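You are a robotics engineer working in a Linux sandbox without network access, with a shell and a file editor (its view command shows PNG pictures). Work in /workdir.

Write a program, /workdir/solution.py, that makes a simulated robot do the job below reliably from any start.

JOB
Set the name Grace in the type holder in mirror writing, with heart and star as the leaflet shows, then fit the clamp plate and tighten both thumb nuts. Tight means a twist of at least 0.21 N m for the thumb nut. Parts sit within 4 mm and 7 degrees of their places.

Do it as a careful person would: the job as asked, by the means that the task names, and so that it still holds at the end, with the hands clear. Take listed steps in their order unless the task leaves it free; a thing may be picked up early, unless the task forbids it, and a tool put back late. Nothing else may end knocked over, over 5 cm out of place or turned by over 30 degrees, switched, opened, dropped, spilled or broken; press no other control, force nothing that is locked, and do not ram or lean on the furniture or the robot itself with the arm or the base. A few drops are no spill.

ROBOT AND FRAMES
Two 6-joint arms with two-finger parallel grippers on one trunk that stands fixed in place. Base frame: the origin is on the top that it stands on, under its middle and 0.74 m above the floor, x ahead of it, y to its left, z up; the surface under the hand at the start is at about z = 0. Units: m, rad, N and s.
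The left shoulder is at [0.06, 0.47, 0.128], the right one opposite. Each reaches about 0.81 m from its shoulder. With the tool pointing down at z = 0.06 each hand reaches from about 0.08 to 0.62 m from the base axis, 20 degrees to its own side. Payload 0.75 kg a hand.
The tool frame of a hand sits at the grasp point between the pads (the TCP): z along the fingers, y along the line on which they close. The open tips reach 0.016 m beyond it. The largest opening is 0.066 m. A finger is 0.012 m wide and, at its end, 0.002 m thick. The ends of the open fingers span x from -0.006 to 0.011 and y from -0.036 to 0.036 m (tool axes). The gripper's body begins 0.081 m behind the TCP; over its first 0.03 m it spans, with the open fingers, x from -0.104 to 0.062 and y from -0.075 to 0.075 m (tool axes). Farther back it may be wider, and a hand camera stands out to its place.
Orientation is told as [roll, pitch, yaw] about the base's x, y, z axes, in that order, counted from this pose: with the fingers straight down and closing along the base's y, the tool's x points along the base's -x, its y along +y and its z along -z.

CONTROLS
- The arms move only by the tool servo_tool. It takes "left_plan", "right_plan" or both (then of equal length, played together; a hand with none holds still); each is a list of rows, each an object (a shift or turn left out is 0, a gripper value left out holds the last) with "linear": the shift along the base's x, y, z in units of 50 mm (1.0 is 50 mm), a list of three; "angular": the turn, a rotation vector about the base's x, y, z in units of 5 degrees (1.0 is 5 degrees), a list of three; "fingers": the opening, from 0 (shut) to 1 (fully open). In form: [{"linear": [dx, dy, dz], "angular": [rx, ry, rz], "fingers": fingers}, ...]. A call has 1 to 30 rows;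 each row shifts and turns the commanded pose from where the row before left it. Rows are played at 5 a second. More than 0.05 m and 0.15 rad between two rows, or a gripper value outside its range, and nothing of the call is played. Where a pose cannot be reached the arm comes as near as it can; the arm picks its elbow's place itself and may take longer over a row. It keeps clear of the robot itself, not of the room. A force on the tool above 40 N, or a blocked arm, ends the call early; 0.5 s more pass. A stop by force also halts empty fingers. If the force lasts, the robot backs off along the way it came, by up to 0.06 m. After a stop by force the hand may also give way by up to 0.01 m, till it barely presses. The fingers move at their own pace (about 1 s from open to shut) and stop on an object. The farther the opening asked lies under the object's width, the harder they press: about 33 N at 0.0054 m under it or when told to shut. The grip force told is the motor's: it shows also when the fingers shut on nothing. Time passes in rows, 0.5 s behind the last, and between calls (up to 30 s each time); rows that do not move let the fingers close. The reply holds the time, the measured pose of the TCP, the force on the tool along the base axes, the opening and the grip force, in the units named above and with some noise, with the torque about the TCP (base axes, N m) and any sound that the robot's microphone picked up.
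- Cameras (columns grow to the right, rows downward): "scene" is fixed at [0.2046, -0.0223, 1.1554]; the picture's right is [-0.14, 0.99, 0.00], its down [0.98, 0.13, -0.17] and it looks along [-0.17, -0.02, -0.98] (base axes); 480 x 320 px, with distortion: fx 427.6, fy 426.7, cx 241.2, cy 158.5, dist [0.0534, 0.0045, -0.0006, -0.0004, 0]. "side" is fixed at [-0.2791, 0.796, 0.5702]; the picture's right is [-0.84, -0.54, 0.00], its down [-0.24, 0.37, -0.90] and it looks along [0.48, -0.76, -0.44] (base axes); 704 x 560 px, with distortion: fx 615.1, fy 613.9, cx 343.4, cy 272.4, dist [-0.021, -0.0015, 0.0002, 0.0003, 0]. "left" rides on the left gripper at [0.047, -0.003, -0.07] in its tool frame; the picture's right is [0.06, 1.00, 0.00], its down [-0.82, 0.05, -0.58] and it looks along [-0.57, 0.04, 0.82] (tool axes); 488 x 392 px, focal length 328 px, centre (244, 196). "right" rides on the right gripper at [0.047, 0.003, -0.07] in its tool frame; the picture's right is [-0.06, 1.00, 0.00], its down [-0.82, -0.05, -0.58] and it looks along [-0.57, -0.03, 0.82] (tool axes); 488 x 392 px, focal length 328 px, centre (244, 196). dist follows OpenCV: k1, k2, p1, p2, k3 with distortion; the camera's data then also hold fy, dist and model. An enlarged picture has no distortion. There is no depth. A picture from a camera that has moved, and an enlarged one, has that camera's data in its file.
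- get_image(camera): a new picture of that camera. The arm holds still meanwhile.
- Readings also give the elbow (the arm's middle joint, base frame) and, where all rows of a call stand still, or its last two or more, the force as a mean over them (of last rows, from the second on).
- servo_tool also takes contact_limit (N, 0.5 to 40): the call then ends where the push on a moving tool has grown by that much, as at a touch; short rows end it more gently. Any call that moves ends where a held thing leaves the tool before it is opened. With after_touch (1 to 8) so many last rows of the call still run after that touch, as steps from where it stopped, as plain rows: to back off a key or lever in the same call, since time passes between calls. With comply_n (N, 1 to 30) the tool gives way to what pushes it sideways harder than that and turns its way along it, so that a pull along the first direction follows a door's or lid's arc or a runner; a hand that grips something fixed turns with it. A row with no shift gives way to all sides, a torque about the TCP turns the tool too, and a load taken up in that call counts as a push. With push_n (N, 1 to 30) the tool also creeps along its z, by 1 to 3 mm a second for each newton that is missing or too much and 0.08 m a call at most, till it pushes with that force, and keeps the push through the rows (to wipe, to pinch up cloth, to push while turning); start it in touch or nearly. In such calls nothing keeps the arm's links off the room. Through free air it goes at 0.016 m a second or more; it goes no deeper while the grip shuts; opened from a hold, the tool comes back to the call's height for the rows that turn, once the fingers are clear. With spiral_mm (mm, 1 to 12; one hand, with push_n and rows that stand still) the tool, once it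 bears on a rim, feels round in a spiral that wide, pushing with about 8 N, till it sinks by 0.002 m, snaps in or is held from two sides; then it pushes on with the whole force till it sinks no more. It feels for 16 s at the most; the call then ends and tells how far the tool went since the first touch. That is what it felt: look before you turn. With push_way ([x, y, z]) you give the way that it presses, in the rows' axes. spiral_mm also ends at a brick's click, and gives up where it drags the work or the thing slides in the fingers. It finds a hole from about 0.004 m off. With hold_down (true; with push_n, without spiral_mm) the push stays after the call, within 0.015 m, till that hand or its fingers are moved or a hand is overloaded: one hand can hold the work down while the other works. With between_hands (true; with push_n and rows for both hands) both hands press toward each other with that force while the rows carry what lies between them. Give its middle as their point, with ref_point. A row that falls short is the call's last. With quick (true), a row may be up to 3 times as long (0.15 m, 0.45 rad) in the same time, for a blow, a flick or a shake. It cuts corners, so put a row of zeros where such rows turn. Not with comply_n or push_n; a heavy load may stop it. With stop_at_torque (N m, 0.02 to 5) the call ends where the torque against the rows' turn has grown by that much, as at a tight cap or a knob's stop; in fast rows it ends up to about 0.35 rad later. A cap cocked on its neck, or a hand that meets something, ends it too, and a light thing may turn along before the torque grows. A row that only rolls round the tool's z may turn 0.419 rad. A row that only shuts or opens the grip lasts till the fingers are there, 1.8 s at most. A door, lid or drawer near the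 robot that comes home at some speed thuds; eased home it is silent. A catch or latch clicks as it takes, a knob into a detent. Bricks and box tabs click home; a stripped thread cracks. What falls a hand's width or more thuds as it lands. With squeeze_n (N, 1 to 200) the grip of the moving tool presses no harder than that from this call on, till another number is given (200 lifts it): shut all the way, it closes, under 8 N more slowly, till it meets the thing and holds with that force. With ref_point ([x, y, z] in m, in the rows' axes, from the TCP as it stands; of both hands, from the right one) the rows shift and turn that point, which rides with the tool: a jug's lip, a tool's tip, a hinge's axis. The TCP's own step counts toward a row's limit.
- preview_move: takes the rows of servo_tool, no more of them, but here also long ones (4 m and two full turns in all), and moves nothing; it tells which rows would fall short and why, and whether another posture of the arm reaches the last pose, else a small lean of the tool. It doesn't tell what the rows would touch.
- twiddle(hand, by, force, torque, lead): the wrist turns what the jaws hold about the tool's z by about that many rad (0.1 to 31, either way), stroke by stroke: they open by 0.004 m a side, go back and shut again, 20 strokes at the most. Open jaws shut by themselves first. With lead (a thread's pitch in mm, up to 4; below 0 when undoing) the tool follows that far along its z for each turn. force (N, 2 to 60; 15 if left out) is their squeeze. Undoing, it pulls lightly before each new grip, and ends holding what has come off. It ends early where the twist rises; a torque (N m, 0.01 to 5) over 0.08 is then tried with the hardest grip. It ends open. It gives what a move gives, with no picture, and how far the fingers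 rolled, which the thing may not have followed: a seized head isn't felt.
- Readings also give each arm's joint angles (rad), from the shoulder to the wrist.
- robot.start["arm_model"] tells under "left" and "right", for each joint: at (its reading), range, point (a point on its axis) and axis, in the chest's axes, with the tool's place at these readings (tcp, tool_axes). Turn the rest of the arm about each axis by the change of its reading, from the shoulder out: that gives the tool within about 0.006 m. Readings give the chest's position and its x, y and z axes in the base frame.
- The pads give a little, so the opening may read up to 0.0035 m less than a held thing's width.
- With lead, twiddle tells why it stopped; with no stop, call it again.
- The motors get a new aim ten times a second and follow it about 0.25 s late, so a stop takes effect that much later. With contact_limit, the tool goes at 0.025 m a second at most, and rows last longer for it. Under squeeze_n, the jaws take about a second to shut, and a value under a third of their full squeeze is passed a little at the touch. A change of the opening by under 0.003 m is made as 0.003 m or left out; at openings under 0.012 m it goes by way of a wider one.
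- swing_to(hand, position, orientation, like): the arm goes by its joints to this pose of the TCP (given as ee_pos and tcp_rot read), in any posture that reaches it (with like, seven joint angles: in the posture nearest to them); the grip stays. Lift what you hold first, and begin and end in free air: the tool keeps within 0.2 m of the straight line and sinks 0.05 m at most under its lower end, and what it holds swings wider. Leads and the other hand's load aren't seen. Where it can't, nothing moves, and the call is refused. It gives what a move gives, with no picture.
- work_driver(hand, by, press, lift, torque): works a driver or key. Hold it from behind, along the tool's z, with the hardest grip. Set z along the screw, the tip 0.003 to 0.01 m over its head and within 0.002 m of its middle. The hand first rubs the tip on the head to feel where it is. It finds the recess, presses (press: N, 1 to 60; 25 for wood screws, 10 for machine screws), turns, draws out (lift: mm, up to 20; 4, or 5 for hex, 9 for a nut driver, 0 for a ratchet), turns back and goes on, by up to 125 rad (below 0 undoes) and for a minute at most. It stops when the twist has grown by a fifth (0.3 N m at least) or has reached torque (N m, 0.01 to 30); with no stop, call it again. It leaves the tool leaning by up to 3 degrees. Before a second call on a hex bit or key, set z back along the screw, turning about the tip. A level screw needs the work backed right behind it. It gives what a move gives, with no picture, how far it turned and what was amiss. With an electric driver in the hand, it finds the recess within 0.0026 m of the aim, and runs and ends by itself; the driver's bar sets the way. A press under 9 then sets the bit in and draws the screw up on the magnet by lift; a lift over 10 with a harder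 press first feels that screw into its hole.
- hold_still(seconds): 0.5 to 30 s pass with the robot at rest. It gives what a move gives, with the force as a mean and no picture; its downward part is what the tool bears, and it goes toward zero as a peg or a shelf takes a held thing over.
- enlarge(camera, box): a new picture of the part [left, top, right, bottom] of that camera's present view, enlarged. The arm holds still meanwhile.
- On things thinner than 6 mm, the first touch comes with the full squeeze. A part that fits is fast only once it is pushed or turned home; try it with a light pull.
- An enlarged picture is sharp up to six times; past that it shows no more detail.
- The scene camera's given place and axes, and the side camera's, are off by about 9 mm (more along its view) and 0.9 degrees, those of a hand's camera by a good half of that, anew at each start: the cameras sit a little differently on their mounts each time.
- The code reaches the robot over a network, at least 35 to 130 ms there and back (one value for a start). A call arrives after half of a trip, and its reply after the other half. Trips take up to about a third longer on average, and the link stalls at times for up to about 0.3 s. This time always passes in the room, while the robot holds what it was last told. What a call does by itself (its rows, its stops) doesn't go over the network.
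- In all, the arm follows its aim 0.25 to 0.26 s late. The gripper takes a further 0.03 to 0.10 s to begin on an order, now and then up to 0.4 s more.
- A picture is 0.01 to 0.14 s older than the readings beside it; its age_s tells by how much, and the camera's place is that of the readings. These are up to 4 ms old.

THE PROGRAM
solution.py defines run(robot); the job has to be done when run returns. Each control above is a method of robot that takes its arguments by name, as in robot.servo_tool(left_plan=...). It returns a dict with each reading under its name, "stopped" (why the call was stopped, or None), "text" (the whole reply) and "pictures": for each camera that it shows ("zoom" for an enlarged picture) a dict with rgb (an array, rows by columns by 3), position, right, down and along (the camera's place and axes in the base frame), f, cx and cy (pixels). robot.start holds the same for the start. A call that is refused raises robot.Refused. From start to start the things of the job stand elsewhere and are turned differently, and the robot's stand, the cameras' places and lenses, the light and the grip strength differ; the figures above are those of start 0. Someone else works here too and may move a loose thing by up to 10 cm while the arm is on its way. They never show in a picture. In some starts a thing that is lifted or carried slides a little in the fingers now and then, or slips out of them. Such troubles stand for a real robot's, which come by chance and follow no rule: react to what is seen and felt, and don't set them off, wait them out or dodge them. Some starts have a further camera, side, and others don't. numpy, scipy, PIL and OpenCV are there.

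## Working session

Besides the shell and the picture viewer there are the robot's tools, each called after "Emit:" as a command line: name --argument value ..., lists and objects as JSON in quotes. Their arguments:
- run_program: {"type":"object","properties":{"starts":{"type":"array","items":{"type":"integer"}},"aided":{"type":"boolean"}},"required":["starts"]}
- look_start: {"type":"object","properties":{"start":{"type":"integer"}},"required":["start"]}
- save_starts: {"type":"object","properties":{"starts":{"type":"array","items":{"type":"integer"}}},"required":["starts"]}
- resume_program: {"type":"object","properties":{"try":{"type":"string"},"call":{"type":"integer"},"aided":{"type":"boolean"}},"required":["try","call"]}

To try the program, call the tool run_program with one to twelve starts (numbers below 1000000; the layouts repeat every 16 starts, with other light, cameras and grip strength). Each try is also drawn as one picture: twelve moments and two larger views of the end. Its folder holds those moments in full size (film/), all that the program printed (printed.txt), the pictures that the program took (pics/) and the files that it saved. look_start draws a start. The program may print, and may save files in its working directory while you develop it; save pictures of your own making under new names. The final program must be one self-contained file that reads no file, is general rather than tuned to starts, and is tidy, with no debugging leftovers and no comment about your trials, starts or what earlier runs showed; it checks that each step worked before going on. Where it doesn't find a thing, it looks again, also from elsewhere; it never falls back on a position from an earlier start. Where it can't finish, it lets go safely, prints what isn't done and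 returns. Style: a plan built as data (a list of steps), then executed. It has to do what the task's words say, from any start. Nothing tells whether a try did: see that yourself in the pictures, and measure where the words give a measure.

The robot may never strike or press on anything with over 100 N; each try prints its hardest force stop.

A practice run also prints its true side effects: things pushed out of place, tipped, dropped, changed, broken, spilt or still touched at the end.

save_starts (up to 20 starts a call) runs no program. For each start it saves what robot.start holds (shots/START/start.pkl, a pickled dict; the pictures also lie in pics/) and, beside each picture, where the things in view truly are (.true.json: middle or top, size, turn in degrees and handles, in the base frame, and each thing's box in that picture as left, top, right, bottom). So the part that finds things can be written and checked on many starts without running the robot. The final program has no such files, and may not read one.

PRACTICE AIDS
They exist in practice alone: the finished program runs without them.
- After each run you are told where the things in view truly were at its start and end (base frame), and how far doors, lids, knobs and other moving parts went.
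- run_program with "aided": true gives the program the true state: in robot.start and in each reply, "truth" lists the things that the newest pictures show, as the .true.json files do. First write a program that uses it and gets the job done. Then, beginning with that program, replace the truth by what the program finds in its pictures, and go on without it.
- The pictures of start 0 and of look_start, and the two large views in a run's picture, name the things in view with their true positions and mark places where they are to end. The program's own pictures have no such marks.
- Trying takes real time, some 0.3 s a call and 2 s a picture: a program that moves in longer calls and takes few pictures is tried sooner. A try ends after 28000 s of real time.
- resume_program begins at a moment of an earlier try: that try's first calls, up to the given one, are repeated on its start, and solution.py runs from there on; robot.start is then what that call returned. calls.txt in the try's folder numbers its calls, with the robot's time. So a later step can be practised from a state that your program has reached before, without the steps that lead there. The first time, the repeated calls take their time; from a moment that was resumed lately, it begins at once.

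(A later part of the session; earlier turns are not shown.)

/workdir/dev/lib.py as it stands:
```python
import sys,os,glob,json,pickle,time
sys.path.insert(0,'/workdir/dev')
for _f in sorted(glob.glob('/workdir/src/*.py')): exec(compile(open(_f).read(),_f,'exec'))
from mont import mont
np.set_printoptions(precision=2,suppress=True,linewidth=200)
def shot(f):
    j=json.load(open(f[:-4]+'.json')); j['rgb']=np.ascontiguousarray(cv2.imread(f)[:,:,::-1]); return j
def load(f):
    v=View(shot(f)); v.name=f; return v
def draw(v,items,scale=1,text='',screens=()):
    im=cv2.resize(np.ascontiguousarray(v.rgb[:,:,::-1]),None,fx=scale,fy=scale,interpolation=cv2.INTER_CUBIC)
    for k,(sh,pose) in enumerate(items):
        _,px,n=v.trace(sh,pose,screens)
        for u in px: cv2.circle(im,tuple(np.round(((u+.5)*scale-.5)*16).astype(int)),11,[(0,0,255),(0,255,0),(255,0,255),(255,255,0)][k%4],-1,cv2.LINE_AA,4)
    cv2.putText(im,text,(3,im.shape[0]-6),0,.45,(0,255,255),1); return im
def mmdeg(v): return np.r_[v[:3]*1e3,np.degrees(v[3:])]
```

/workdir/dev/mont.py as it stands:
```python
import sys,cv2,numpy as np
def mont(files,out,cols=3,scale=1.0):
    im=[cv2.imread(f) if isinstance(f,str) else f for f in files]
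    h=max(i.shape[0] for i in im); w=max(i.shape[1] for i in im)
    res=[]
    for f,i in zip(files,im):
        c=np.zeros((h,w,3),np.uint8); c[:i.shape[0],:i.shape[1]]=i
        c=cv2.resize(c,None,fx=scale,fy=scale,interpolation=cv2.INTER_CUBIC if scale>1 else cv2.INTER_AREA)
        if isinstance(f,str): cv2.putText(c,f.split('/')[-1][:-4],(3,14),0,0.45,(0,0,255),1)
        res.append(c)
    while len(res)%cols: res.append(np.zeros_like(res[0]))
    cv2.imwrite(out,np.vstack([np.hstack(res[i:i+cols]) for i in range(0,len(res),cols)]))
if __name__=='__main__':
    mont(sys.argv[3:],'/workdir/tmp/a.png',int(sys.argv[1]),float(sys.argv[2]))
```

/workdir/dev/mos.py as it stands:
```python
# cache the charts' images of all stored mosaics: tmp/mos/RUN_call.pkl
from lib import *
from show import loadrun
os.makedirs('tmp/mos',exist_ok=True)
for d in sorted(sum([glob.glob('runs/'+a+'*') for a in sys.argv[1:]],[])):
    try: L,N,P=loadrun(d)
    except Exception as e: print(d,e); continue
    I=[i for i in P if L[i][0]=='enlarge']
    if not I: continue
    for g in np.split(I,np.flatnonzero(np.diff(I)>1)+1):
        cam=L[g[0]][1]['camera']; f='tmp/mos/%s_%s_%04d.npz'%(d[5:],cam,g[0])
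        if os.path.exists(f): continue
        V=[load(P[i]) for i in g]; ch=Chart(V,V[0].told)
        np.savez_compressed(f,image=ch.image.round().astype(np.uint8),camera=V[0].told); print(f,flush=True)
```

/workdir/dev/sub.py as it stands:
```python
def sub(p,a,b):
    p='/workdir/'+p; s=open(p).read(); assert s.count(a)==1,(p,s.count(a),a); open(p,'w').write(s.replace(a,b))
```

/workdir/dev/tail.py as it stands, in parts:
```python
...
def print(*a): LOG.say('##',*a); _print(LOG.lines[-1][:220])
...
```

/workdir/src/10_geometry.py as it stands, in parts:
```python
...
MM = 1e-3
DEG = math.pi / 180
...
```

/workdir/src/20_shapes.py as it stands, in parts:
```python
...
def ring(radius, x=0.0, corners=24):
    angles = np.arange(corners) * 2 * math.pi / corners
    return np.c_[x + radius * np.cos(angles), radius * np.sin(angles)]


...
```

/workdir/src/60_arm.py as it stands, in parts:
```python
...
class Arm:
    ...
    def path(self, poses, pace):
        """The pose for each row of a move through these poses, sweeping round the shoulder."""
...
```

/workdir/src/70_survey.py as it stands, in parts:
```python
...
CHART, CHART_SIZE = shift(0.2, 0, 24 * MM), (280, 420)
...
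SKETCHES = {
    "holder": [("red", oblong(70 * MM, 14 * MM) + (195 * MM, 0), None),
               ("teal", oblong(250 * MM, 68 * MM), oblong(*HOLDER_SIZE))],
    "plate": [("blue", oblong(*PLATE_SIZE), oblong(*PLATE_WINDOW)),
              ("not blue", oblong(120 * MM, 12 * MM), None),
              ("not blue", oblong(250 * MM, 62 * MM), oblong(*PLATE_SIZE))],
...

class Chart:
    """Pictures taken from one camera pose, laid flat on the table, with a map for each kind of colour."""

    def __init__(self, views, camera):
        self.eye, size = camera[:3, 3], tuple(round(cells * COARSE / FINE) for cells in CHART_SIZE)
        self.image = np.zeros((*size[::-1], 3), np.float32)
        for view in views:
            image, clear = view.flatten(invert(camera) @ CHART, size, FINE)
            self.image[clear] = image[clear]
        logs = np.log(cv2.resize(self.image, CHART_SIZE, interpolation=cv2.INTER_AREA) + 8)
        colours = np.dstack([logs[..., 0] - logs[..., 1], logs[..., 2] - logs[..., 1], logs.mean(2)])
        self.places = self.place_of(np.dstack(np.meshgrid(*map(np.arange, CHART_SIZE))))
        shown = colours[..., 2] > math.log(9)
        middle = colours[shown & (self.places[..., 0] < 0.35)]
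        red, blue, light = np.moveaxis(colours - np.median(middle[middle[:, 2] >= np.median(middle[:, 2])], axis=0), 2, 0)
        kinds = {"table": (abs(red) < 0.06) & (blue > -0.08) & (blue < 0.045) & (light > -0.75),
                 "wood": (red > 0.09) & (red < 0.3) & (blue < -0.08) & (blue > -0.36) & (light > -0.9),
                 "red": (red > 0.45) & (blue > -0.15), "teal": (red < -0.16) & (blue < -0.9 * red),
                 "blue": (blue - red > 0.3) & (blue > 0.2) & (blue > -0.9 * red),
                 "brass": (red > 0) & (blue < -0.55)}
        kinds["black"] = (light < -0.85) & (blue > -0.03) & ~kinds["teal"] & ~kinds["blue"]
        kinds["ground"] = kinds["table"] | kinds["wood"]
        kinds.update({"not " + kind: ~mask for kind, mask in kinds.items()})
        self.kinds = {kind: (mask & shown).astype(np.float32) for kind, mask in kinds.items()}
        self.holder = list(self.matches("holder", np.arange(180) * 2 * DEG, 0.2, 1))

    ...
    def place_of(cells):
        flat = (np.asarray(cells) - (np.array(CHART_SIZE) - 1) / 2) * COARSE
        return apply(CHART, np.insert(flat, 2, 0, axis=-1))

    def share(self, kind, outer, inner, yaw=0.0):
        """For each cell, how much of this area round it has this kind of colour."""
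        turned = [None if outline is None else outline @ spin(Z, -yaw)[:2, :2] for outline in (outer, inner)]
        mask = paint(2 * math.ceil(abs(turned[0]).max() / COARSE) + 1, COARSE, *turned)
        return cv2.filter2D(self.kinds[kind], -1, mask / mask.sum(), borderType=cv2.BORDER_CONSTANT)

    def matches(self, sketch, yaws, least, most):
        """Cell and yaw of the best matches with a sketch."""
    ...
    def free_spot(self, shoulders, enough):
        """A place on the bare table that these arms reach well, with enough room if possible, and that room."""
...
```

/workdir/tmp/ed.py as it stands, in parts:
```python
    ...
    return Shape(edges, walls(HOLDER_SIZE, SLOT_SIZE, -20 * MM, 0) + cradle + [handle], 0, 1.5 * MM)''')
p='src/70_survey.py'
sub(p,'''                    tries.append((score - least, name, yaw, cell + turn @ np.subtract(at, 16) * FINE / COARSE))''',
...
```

View /workdir/tmp/a.png

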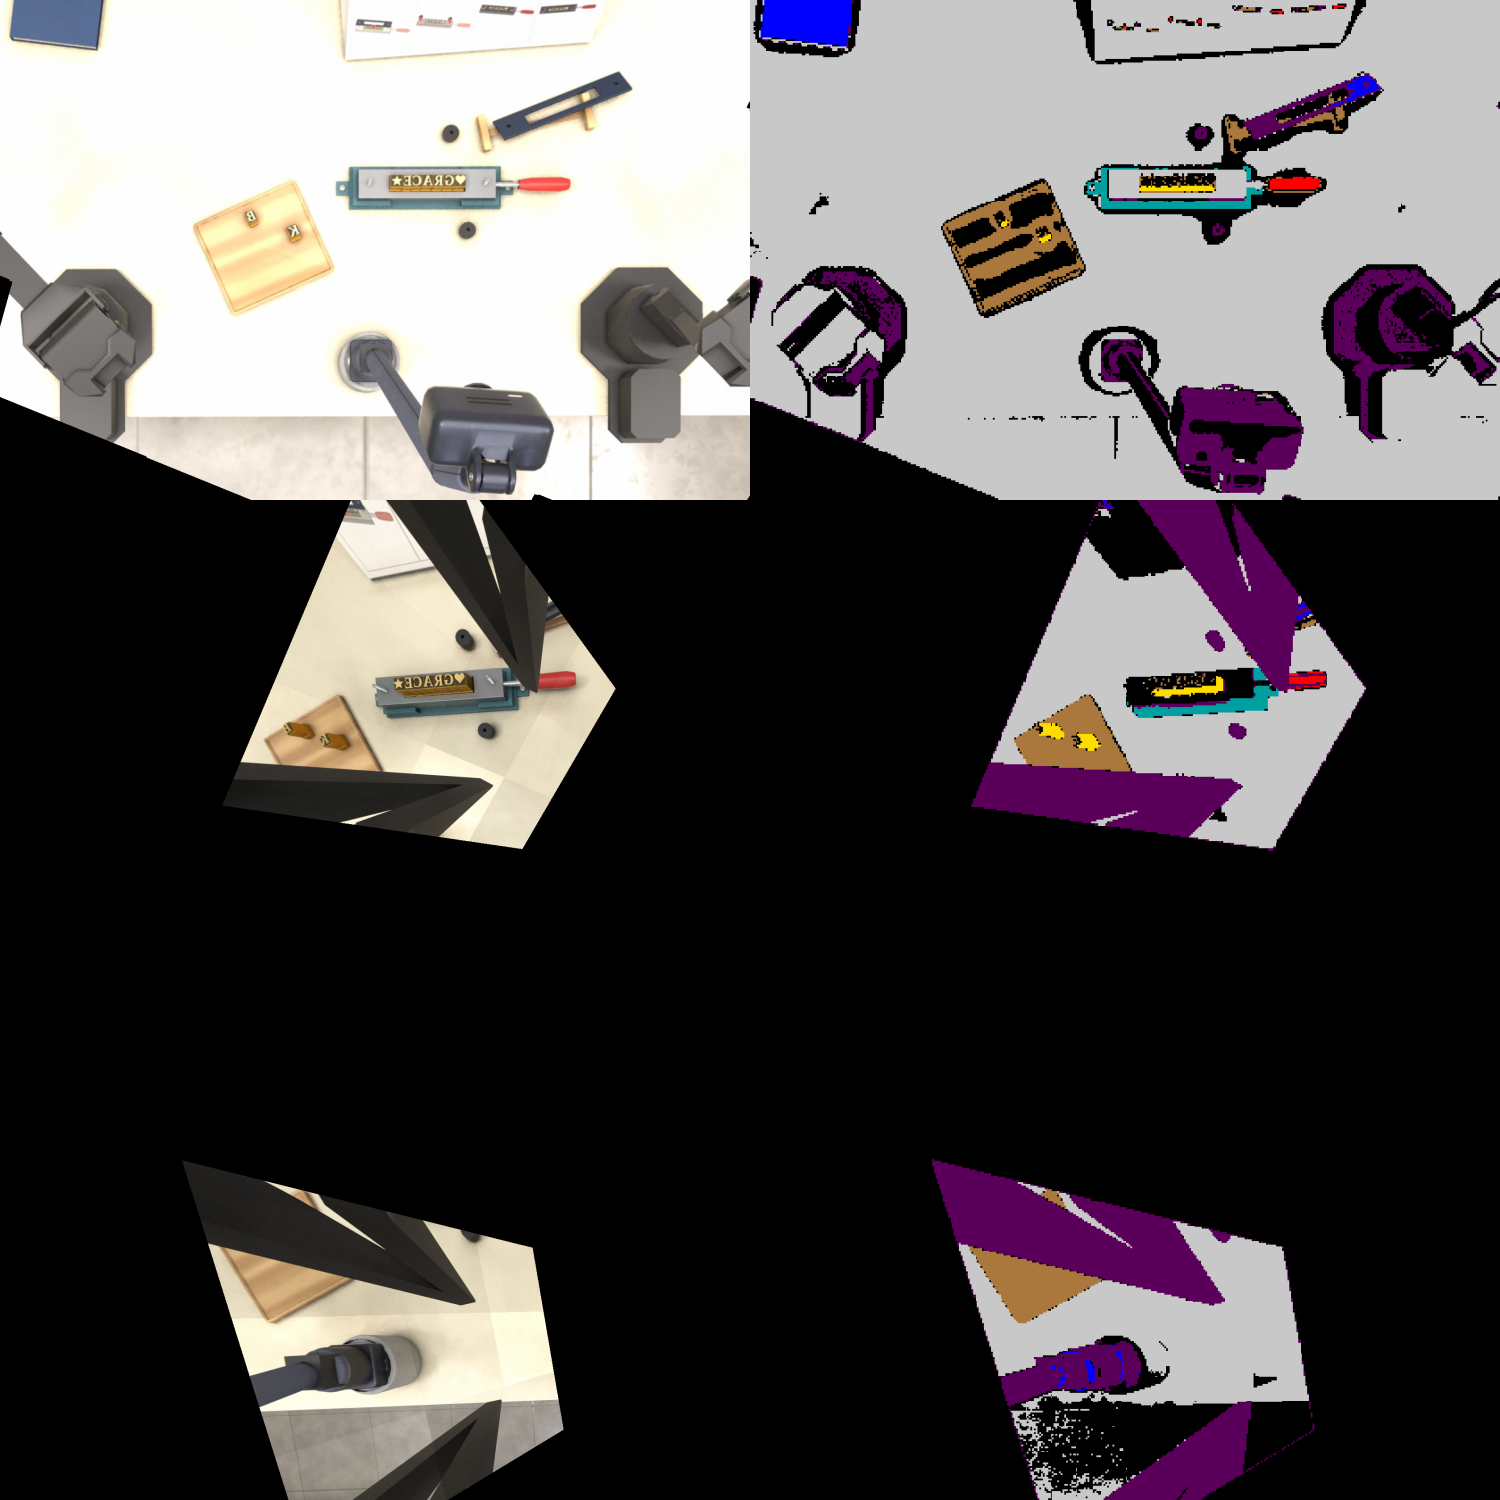

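```bash
cd /workdir && python3 - <<'E'
import sys; sys.path.insert(0,'dev')
from sub import sub
sub('src/70_survey.py','''        logs = np.log(cv2.resize(self.image, CHART_SIZE, interpolation=cv2.INTER_AREA) + 8)
        colours = np.dstack([logs[..., 0] - logs[..., 1], logs[..., 2] - logs[..., 1], logs.mean(2)])
        self.places = self.place_of(np.dstack(np.meshgrid(*map(np.arange, CHART_SIZE))))
        shown = colours[..., 2] > math.log(9)
        middle = colours[shown & (self.places[..., 0] < 0.35)]
        red, blue, light = np.moveaxis(colours - np.median(middle[middle[:, 2] >= np.median(middle[:, 2])], axis=0), 2, 0)
        kinds = {"table": (abs(red) < 0.06) & (blue > -0.08) & (blue < 0.045) & (light > -0.75),
                 "wood": (red > 0.09) & (red < 0.3) & (blue < -0.08) & (blue > -0.36) & (light > -0.9),
                 "red": (red > 0.45) & (blue > -0.15), "teal": (red < -0.16) & (blue < -0.9 * red),
                 "blue": (blue - red > 0.3) & (blue > 0.2) & (blue > -0.9 * red),
                 "brass": (red > 0) & (blue < -0.55)}
        kinds["black"] = (light < -0.85) & (blue > -0.03) & ~kinds["teal"] & ~kinds["blue"]
        kinds["ground"] = kinds["table"] | kinds["wood"]
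''','''        self.places = self.place_of(np.dstack(np.meshgrid(*map(np.arange, CHART_SIZE))))
        cells = cv2.resize(self.image, CHART_SIZE, interpolation=cv2.INTER_AREA)
        shown = cells.mean(2) > 1
        red, blue, light = against_table(cells, shown & (abs(self.places[..., 0] - 0.15) < 0.2))
        kinds = {"table": (abs(red) < 0.06) & (blue > -0.08) & (blue < 0.045) & (light > -0.75),
                 "ground": (red > -0.06) & (red < 0.3) & (blue > -0.36) & (blue < 0.045) & (light > -0.9),
                 "red": (red > 0.45) & (blue > -0.15), "teal": (red < -0.16) & (blue < -0.9 * red),
                 "blue": (blue - red > 0.3) & (blue > 0.2) & (blue > -0.9 * red),
                 "brass": (red > 0) & (blue < -0.55)}
        kinds["wood"] = kinds["ground"] & (red - blue > 0.15)
        kinds["black"] = (light < -0.85) & (blue > -0.03) & ~kinds["teal"] & ~kinds["blue"]
''')
sub('src/70_survey.py','''class Chart:''','''def against_table(image, middle):
    """How much redder, bluer and lighter than the table each cell is. Most of the middle part is bare table.
    An overexposed channel is made up from the next one, by the colour of the table where it lies in shade."""
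    logs, clipped = np.log(image + 8), image > 248
    light, whole = logs.mean(2), middle & ~clipped.any(2)
    usual = np.quantile(light[middle], 0.75)
    table = np.median(logs[whole & (light >= min(usual - 0.15, np.quantile(light[whole], 0.95)))], axis=0)
    for channel in (1, 0):
        restored = np.maximum(logs[..., channel], logs[..., channel + 1] + table[channel] - table[channel + 1])
        logs[..., channel] = np.where(clipped[..., channel], restored, logs[..., channel])
    red, green, blue = np.moveaxis(logs - table, 2, 0)
    return red - green, blue - green, logs.mean(2) - np.quantile(logs.mean(2)[middle], 0.75)


class Chart:''')
E
cat > dev/s11.py <<'E'
# detection scores on cached mosaics with synthetic gain: python3 dev/s11.py GAINS pattern
from lib import *
class V:
    def __init__(s,im): s.im=im
    def flatten(s,*a): return s.im,s.im.any(2)
def cached(f,gain=1,top=None):
    z=np.load(f); im=z['image'].astype(np.float32)
    if top:
        c=cv2.resize(im,CHART_SIZE,interpolation=cv2.INTER_AREA)[100:320,100:180].reshape(-1,3); gain=top/np.quantile(c.max(1),.75)
    return Chart([V(np.clip(im*gain,0,255))],z['camera'])
def sc(ch,k,n,yaws=[0.0]):
    b=np.max([np.prod([ch.share(*a,y) for a in SKETCHES[k]],0) for y in yaws],0); o=[]
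    for _ in range(n): _,v,_,c=cv2.minMaxLoc(b); o.append((v,*(ch.place_of(c)[:2]*100))); cv2.circle(b,c,8 if len(yaws)==1 else 45,0,-1)
    return np.array(o)
def firsts():
    F={}
    for f in sorted(glob.glob('tmp/mos/*scene*')): F.setdefault(f.split('_scene')[0],f)
    return list(F.values())
if __name__=='__main__':
    tops=[float(a) for a in sys.argv[1].split(',')]; pat=sys.argv[2] if len(sys.argv)>2 else ''
    for f in firsts():
        if pat not in f: continue
        row=f[8:21]
        for t in tops:
            ch=cached(f,top=t); h=sc(ch,'holder',1,[y for _,y in ch.holder] or [0]); p=sc(ch,'plate',2,np.arange(45)*4*DEG); n=sc(ch,'nut',3)
            s,q=ch.free_spot([np.array([.06,k,0]) for k in(.47,-.47)],.055)
            w=[round(float(ch.share('wood',ring(28*MM),ring(18*MM))[c[1],c[0]]),2) for c,_ in ch.matches('type',[0.],.3,9)]
            row+=' | H%.2f P%.2f %.2f N%.2f %.2f %.2f w%.2f s%.0f,%.0f %.0f'%(h[0,0],*p[:,0],*n[:,0],np.median(w or [0]),*s[:2,3]*100,q*1e3)
        print(row,flush=True)
E
timeout 550 python3 dev/s11.py 0,290,135
```

```text
033_start79_s | H0.81 P0.79 0.28 N1.00 0.92 0.33 w0.05 s15,-4 50 | H0.85 P0.79 0.28 N1.00 0.93 0.59 w0.01 s15,-4 50 | H0.78 P0.79 0.28 N1.00 0.92 0.46 w0.97 s15,-4 50
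033_start90_s | H0.80 P0.76 0.27 N0.98 0.95 0.58 w0.00 s15,-4 52 | H0.82 P0.77 0.29 N1.00 0.97 0.52 w0.01 s15,-4 52 | H0.77 P0.75 0.27 N0.98 0.92 0.62 w0.00 s15,-4 52
033_start92_s | H0.77 P0.77 0.30 N0.98 0.98 0.41 w0.00 s16,-1 49 | H0.77 P0.79 0.34 N1.00 1.00 0.65 w0.00 s16,-1 49 | H0.76 P0.77 0.30 N0.98 0.97 0.49 w0.00 s16,-1 49
034_start100_ | H0.78 P0.82 0.32 N0.98 0.98 0.61 w0.00 s16,-0 57 | H0.78 P0.83 0.33 N0.98 0.98 0.63 w0.00 s16,-0 57 | H0.78 P0.82 0.31 N0.98 0.97 0.45 w0.00 s16,-0 57
034_start102_ | H0.83 P0.71 0.27 N1.00 1.00 0.32 w0.01 s16,-1 55 | H0.83 P0.71 0.27 N1.00 1.00 0.65 w0.00 s16,-1 55 | H0.83 P0.70 0.27 N1.00 1.00 0.31 w0.01 s16,-1 55
034_start103_ | H0.82 P0.80 0.30 N0.90 0.87 0.43 w0.02 s15,-2 55 | H0.82 P0.80 0.29 N0.90 0.89 0.61 w0.00 s15,-2 55 | H0.81 P0.79 0.29 N0.89 0.87 0.46 w0.02 s15,-2 55
034_start104_ | H0.76 P0.81 0.28 N0.98 0.97 0.43 w0.01 s16,0 55 | H0.76 P0.81 0.28 N1.00 1.00 0.64 w0.00 s16,0 56 | H0.76 P0.81 0.29 N0.98 0.97 0.44 w0.01 s16,0 55
034_start107_ | H0.82 P0.57 0.22 N0.98 0.67 0.40 w0.04 s16,0 70 | H0.82 P0.57 0.22 N0.98 0.84 0.43 w0.03 s16,0 70 | H0.81 P0.56 0.22 N0.95 0.38 0.22 w0.04 s16,0 70
034_start109_ | H0.77 P0.84 0.28 N1.00 0.97 0.54 w0.00 s15,-3 56 | H0.79 P0.85 0.28 N1.00 0.97 0.50 w0.00 s15,-3 56 | H0.76 P0.84 0.27 N1.00 0.93 0.37 w0.02 s15,-3 56
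034_start110_ | H0.80 P0.76 0.30 N0.98 0.92 0.54 w0.00 s13,-5 32 | H0.80 P0.77 0.27 N0.98 0.92 0.50 w0.00 s13,-5 32 | H0.80 P0.76 0.27 N0.98 0.92 0.58 w0.00 s13,-5 32
034_start97_s | H0.78 P0.83 0.27 N1.00 0.90 0.43 w0.00 s15,-4 50 | H0.78 P0.84 0.28 N1.00 0.90 0.47 w0.00 s15,-4 50 | H0.78 P0.82 0.27 N1.00 0.90 0.45 w0.00 s15,-4 50
042_start112_ | H0.38 P0.58 0.32 N0.93 0.92 0.39 w0.97 s20,-3 28 | H0.38 P0.58 0.32 N0.95 0.92 0.64 w0.01 s27,0 39 | H0.38 P0.58 0.31 N0.92 0.92 0.41 w0.02 s20,-3 28
042_start113_ | H0.82 P0.83 0.28 N0.97 0.93 0.59 w0.00 s15,-2 57 | H0.82 P0.84 0.28 N0.97 0.93 0.47 w0.00 s15,-2 57 | H0.82 P0.83 0.28 N0.95 0.90 0.57 w0.00 s15,-2 57
042_start114_ | H0.75 P0.62 0.29 N0.98 0.98 0.36 w0.01 s16,-2 58 | H0.76 P0.62 0.29 N1.00 0.98 0.36 w0.01 s16,-2 58 | H0.75 P0.62 0.28 N0.98 0.97 0.29 w0.01 s16,-2 58
042_start115_ | H0.78 P0.80 0.30 N0.98 0.88 0.41 w0.99 s16,1 55 | H0.79 P0.81 0.29 N0.98 0.88 0.73 w0.00 s16,1 55 | H0.75 P0.79 0.34 N0.97 0.88 0.50 w0.99 s16,1 55
042_start116_ | H0.85 P0.76 0.27 N0.92 0.92 0.37 w0.01 s15,1 53 | H0.85 P0.76 0.27 N0.93 0.92 0.53 w0.00 s15,1 53 | H0.84 P0.76 0.29 N0.92 0.90 0.34 w0.00 s15,1 53
042_start117_ | H0.81 P0.86 0.28 N0.98 0.93 0.35 w0.02 s23,-3 50 | H0.81 P0.87 0.28 N0.98 0.93 0.65 w0.00 s23,-3 50 | H0.81 P0.86 0.27 N0.98 0.93 0.30 w0.02 s23,-3 50
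043_start118_ | H0.88 P0.79 0.28 N0.95 0.95 0.37 w0.00 s15,-2 57 | H0.82 P0.76 0.26 N0.90 0.82 0.55 w0.01 s15,-2 56 | H0.86 P0.79 0.28 N0.93 0.93 0.36 w0.00 s15,-2 57
043_start119_ | H0.75 P0.89 0.32 N0.98 0.93 0.43 w0.02 s16,0 57 | H0.76 P0.89 0.30 N0.97 0.92 0.42 w0.02 s16,0 57 | H0.76 P0.88 0.30 N0.93 0.90 0.45 w0.02 s16,0 57
043_start120_ | H0.46 P0.53 0.36 N0.98 0.92 0.42 w0.98 s16,1 62 | H0.47 P0.54 0.35 N0.98 0.93 0.65 w0.98 s16,1 62 | H0.45 P0.53 0.35 N0.97 0.89 0.32 w0.98 s16,1 62
043_start121_ | H0.72 P0.54 0.32 N1.00 0.93 0.47 w0.00 s15,-4 59 | H0.72 P0.55 0.27 N1.00 0.93 0.49 w0.00 s15,-4 59 | H0.71 P0.54 0.27 N1.00 0.93 0.78 w0.00 s15,-4 59
043_start122_ | H0.79 P0.72 0.28 N1.00 0.92 0.47 w0.00 s15,-3 55 | H0.79 P0.73 0.27 N1.00 0.93 0.51 w0.01 s15,-3 55 | H0.79 P0.72 0.30 N1.00 0.90 0.46 w0.00 s15,-3 55
043_start123_ | H0.68 P0.47 0.30 N0.95 0.92 0.48 w0.05 s16,-0 78 | H0.69 P0.47 0.27 N0.95 0.95 0.45 w0.05 s16,-0 78 | H0.66 P0.46 0.31 N0.93 0.90 0.54 w0.03 s16,-0 78
043_start124_ | H0.84 P0.77 0.28 N1.00 0.87 0.33 w0.12 s15,-1 47 | H0.85 P0.76 0.28 N1.00 0.87 0.67 w0.00 s15,-1 47 | H0.84 P0.76 0.28 N1.00 0.87 0.33 w0.00 s15,-1 47
```

```bash
cd /workdir && cat > dev/s12.py <<'E'
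# python3 dev/s12.py name:top ... : picture of classes
from s11 import *
COL=dict(ground=(120,200,120),table=(200,200,200),wood=(60,120,170),red=(0,0,255),teal=(160,160,0),blue=(255,0,0),brass=(0,220,255),black=(90,0,90))
ims=[]
for a in sys.argv[1:]:
    n,t=a.split(':'); ch=cached(sorted(glob.glob('tmp/mos/*'+n+'*scene*'))[0] if 'scene' not in n else glob.glob('tmp/mos/*'+n+'*')[0],top=float(t)); k=np.zeros((420,280,3),np.uint8)
    for n,c in COL.items(): k[ch.kinds[n]>0]=c
    rot=lambda im:cv2.resize(np.ascontiguousarray(np.rot90(im)[:,::-1]),(750,500),interpolation=cv2.INTER_AREA)[:420]
    ims+=[rot(np.clip(ch.image[...,::-1],0,255).astype(np.uint8)),rot(k)]
    print(a,'N',sc(ch,'nut',4).round(2).tolist(),'P',sc(ch,'plate',2,np.arange(45)*4*DEG).round(2).tolist())
mont(ims,'tmp/a.png',2,1)
E
python3 dev/s12.py start130:0 start107:135 start121:135 start112:290
```

```text
Traceback (most recent call last):
  File "/workdir/dev/s12.py", line 6, in <module>
    n,t=a.split(':'); ch=cached(sorted(glob.glob('tmp/mos/*'+n+'*scene*'))[0] if 'scene' not in n else glob.glob('tmp/mos/*'+n+'*')[0],top=float(t)); k=np.zeros((420,280,3),np.uint8)
                                ~~~~~~~~~~~~~~~~~~~~~~~~~~~~~~~~~~~~~~~~~~^^^
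IndexError: list index out of range
```

View /workdir/tmp/a.png

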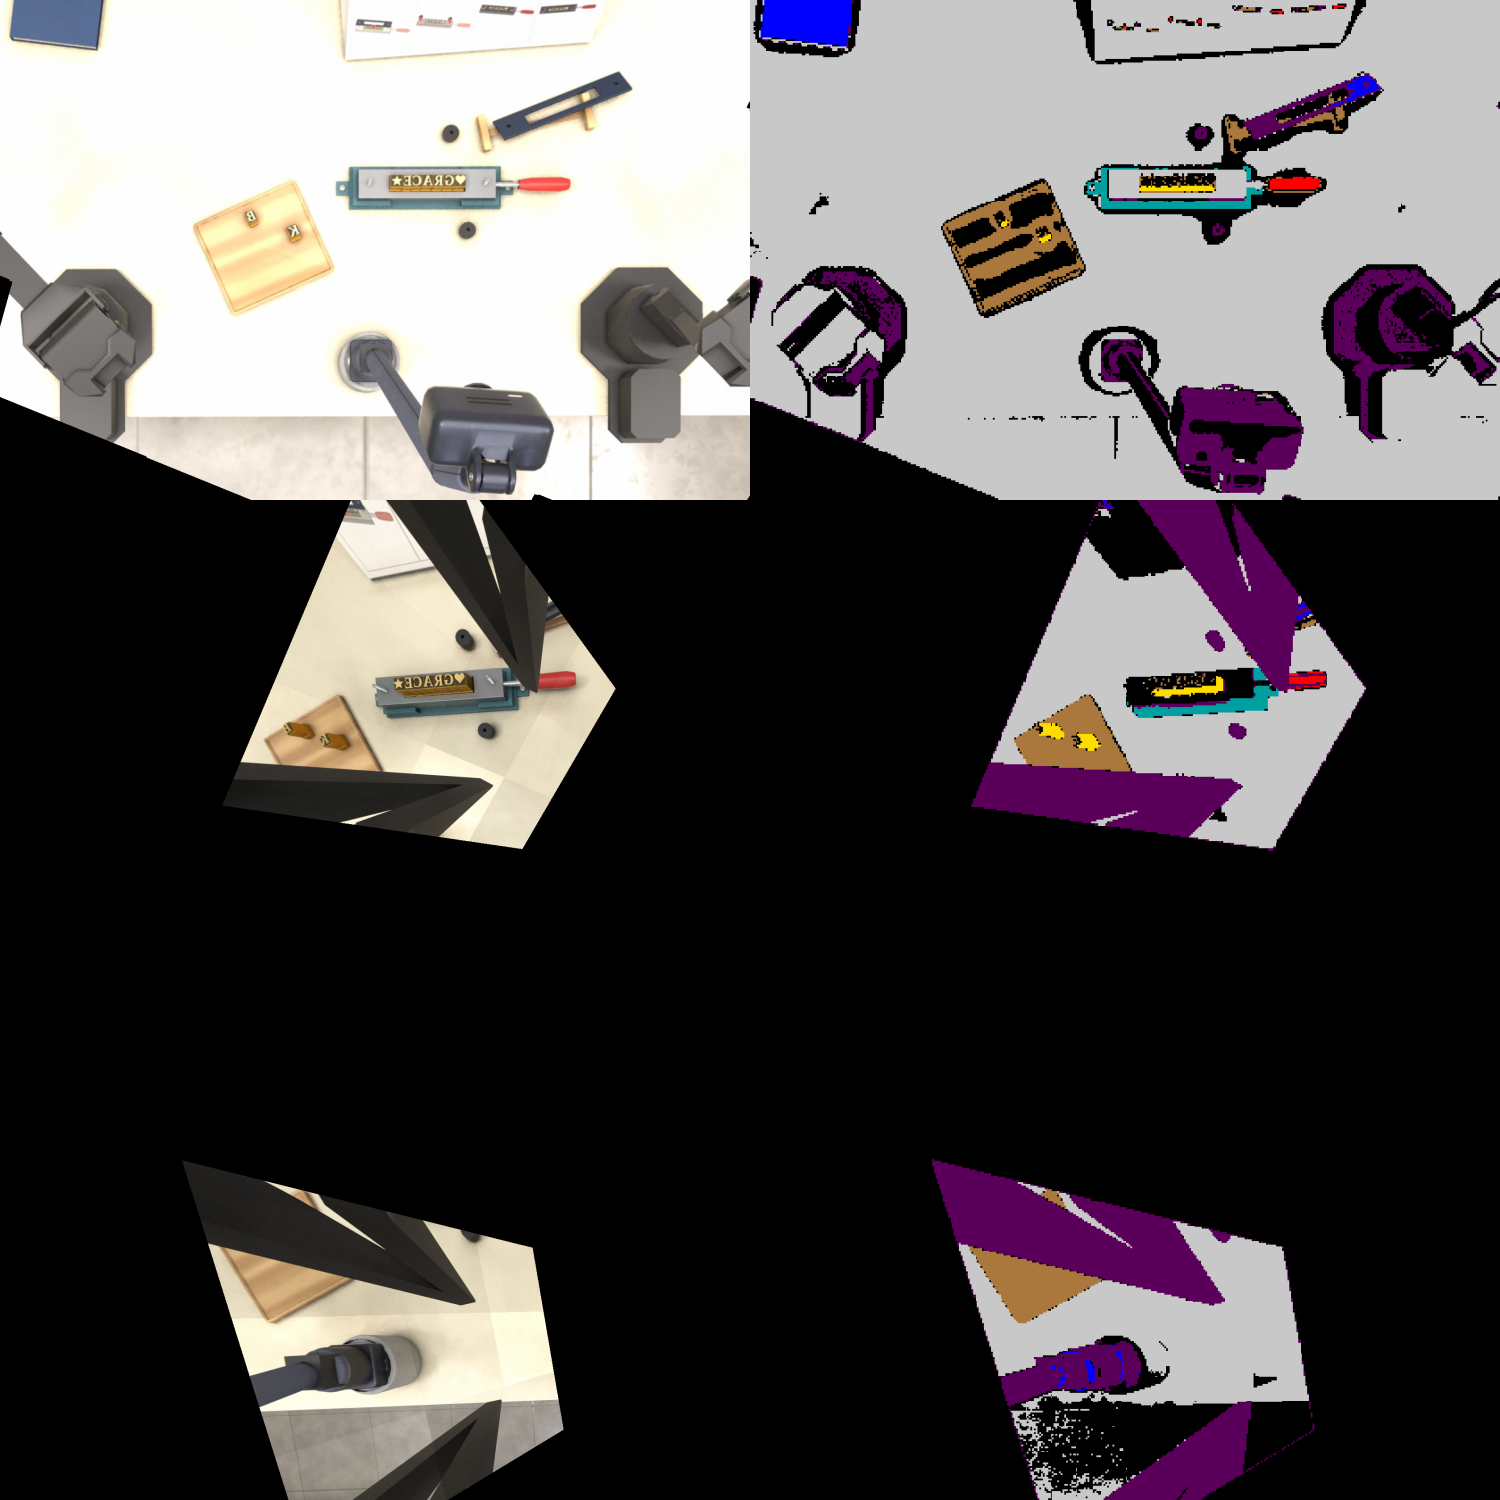

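```bash
cd /workdir && ls tmp/mos | sed 's/_scene.*//;s/_right.*//;s/_left.*//' | uniq -c | tr '\n' ' '; nproc; uptime; ps aux --sort=-%cpu | head -5
```

```text
     43 033_start79       4 033_start90       1 033_start92       1 034_start100      43 034_start102      43 034_start103       1 034_start104       1 034_start107       1 034_start109      43 034_start110       1 034_start97       1 042_start112       2 042_start113       2 042_start114       4 042_start115       3 042_start116       1 042_start117       1 043_start118      19 043_start119       1 043_start120       2 043_start121       2 043_start122       1 043_start123       2 043_start124 2
 04:23:42 up 15:44,  0 users,  load average: 0.72, 0.89, 0.89
USER       PID %CPU %MEM    VSZ   RSS TTY      STAT START   TIME COMMAND
root      7846  0.5  0.0      0     0 ?        I    00:42   1:19 [kdamond.0]
root         1  0.3  0.3  67892 15232 ?        S<Ll Dec30   3:12 /process_api --firecracker-init --addr 0.0.0.0:2024 --max-ws-buffer-size 32768 --block-local-connections --log-vsock-port 5002 --control-vsock-port 5001 --listen-vsock-port 2024 --tcp-readiness-only --auth-required
root     10858  0.0  0.0      0     0 ?        I    04:05   0:00 [kworker/0:0-virtio_vsock]
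```

```bash
cd /workdir && sed -i 's/    for g in np.split(I,np.flatnonzero(np.diff(I)>1)+1):/    for g in np.split(I,np.flatnonzero(np.diff(I)>1)+1)[:8]:/' dev/mos.py && (timeout 400 python3 dev/mos.py 043_start12[5-7] 044_start12 044_start13[0-2] > /dev/null & timeout 400 python3 dev/mos.py 044_start13[3-9] >/dev/null; wait); ls tmp/mos | wc -l; python3 dev/s12.py start130:0 start107:135 start121:135 start112:290
```

```text
257
start130:0 N [[0.97, 39.65, -12.75], [0.85, 23.45, -15.75], [0.5, 15.35, 51.45], [0.44, 10.25, -58.35]] P [[0.56, 44.15, -31.65], [0.27, 55.85, 40.35]]
start107:135 N [[0.95, 37.85, -10.05], [0.38, 29.75, -41.25], [0.22, 1.55, 37.05], [0.2, 9.05, 36.75]] P [[0.56, 42.35, -29.25], [0.22, 43.85, -11.55]]
start121:135 N [[1.0, 20.75, -46.65], [0.93, 21.95, -36.15], [0.78, 18.65, 53.55], [0.55, 24.35, 53.25]] P [[0.54, 42.35, -27.15], [0.27, 55.85, 28.05]]
start112:290 N [[0.95, -4.15, -22.65], [0.92, 20.75, 0.15], [0.64, 37.25, -17.85], [0.41, 9.65, -34.35]] P [[0.58, -10.75, -12.15], [0.32, 3.05, -4.95]]
```

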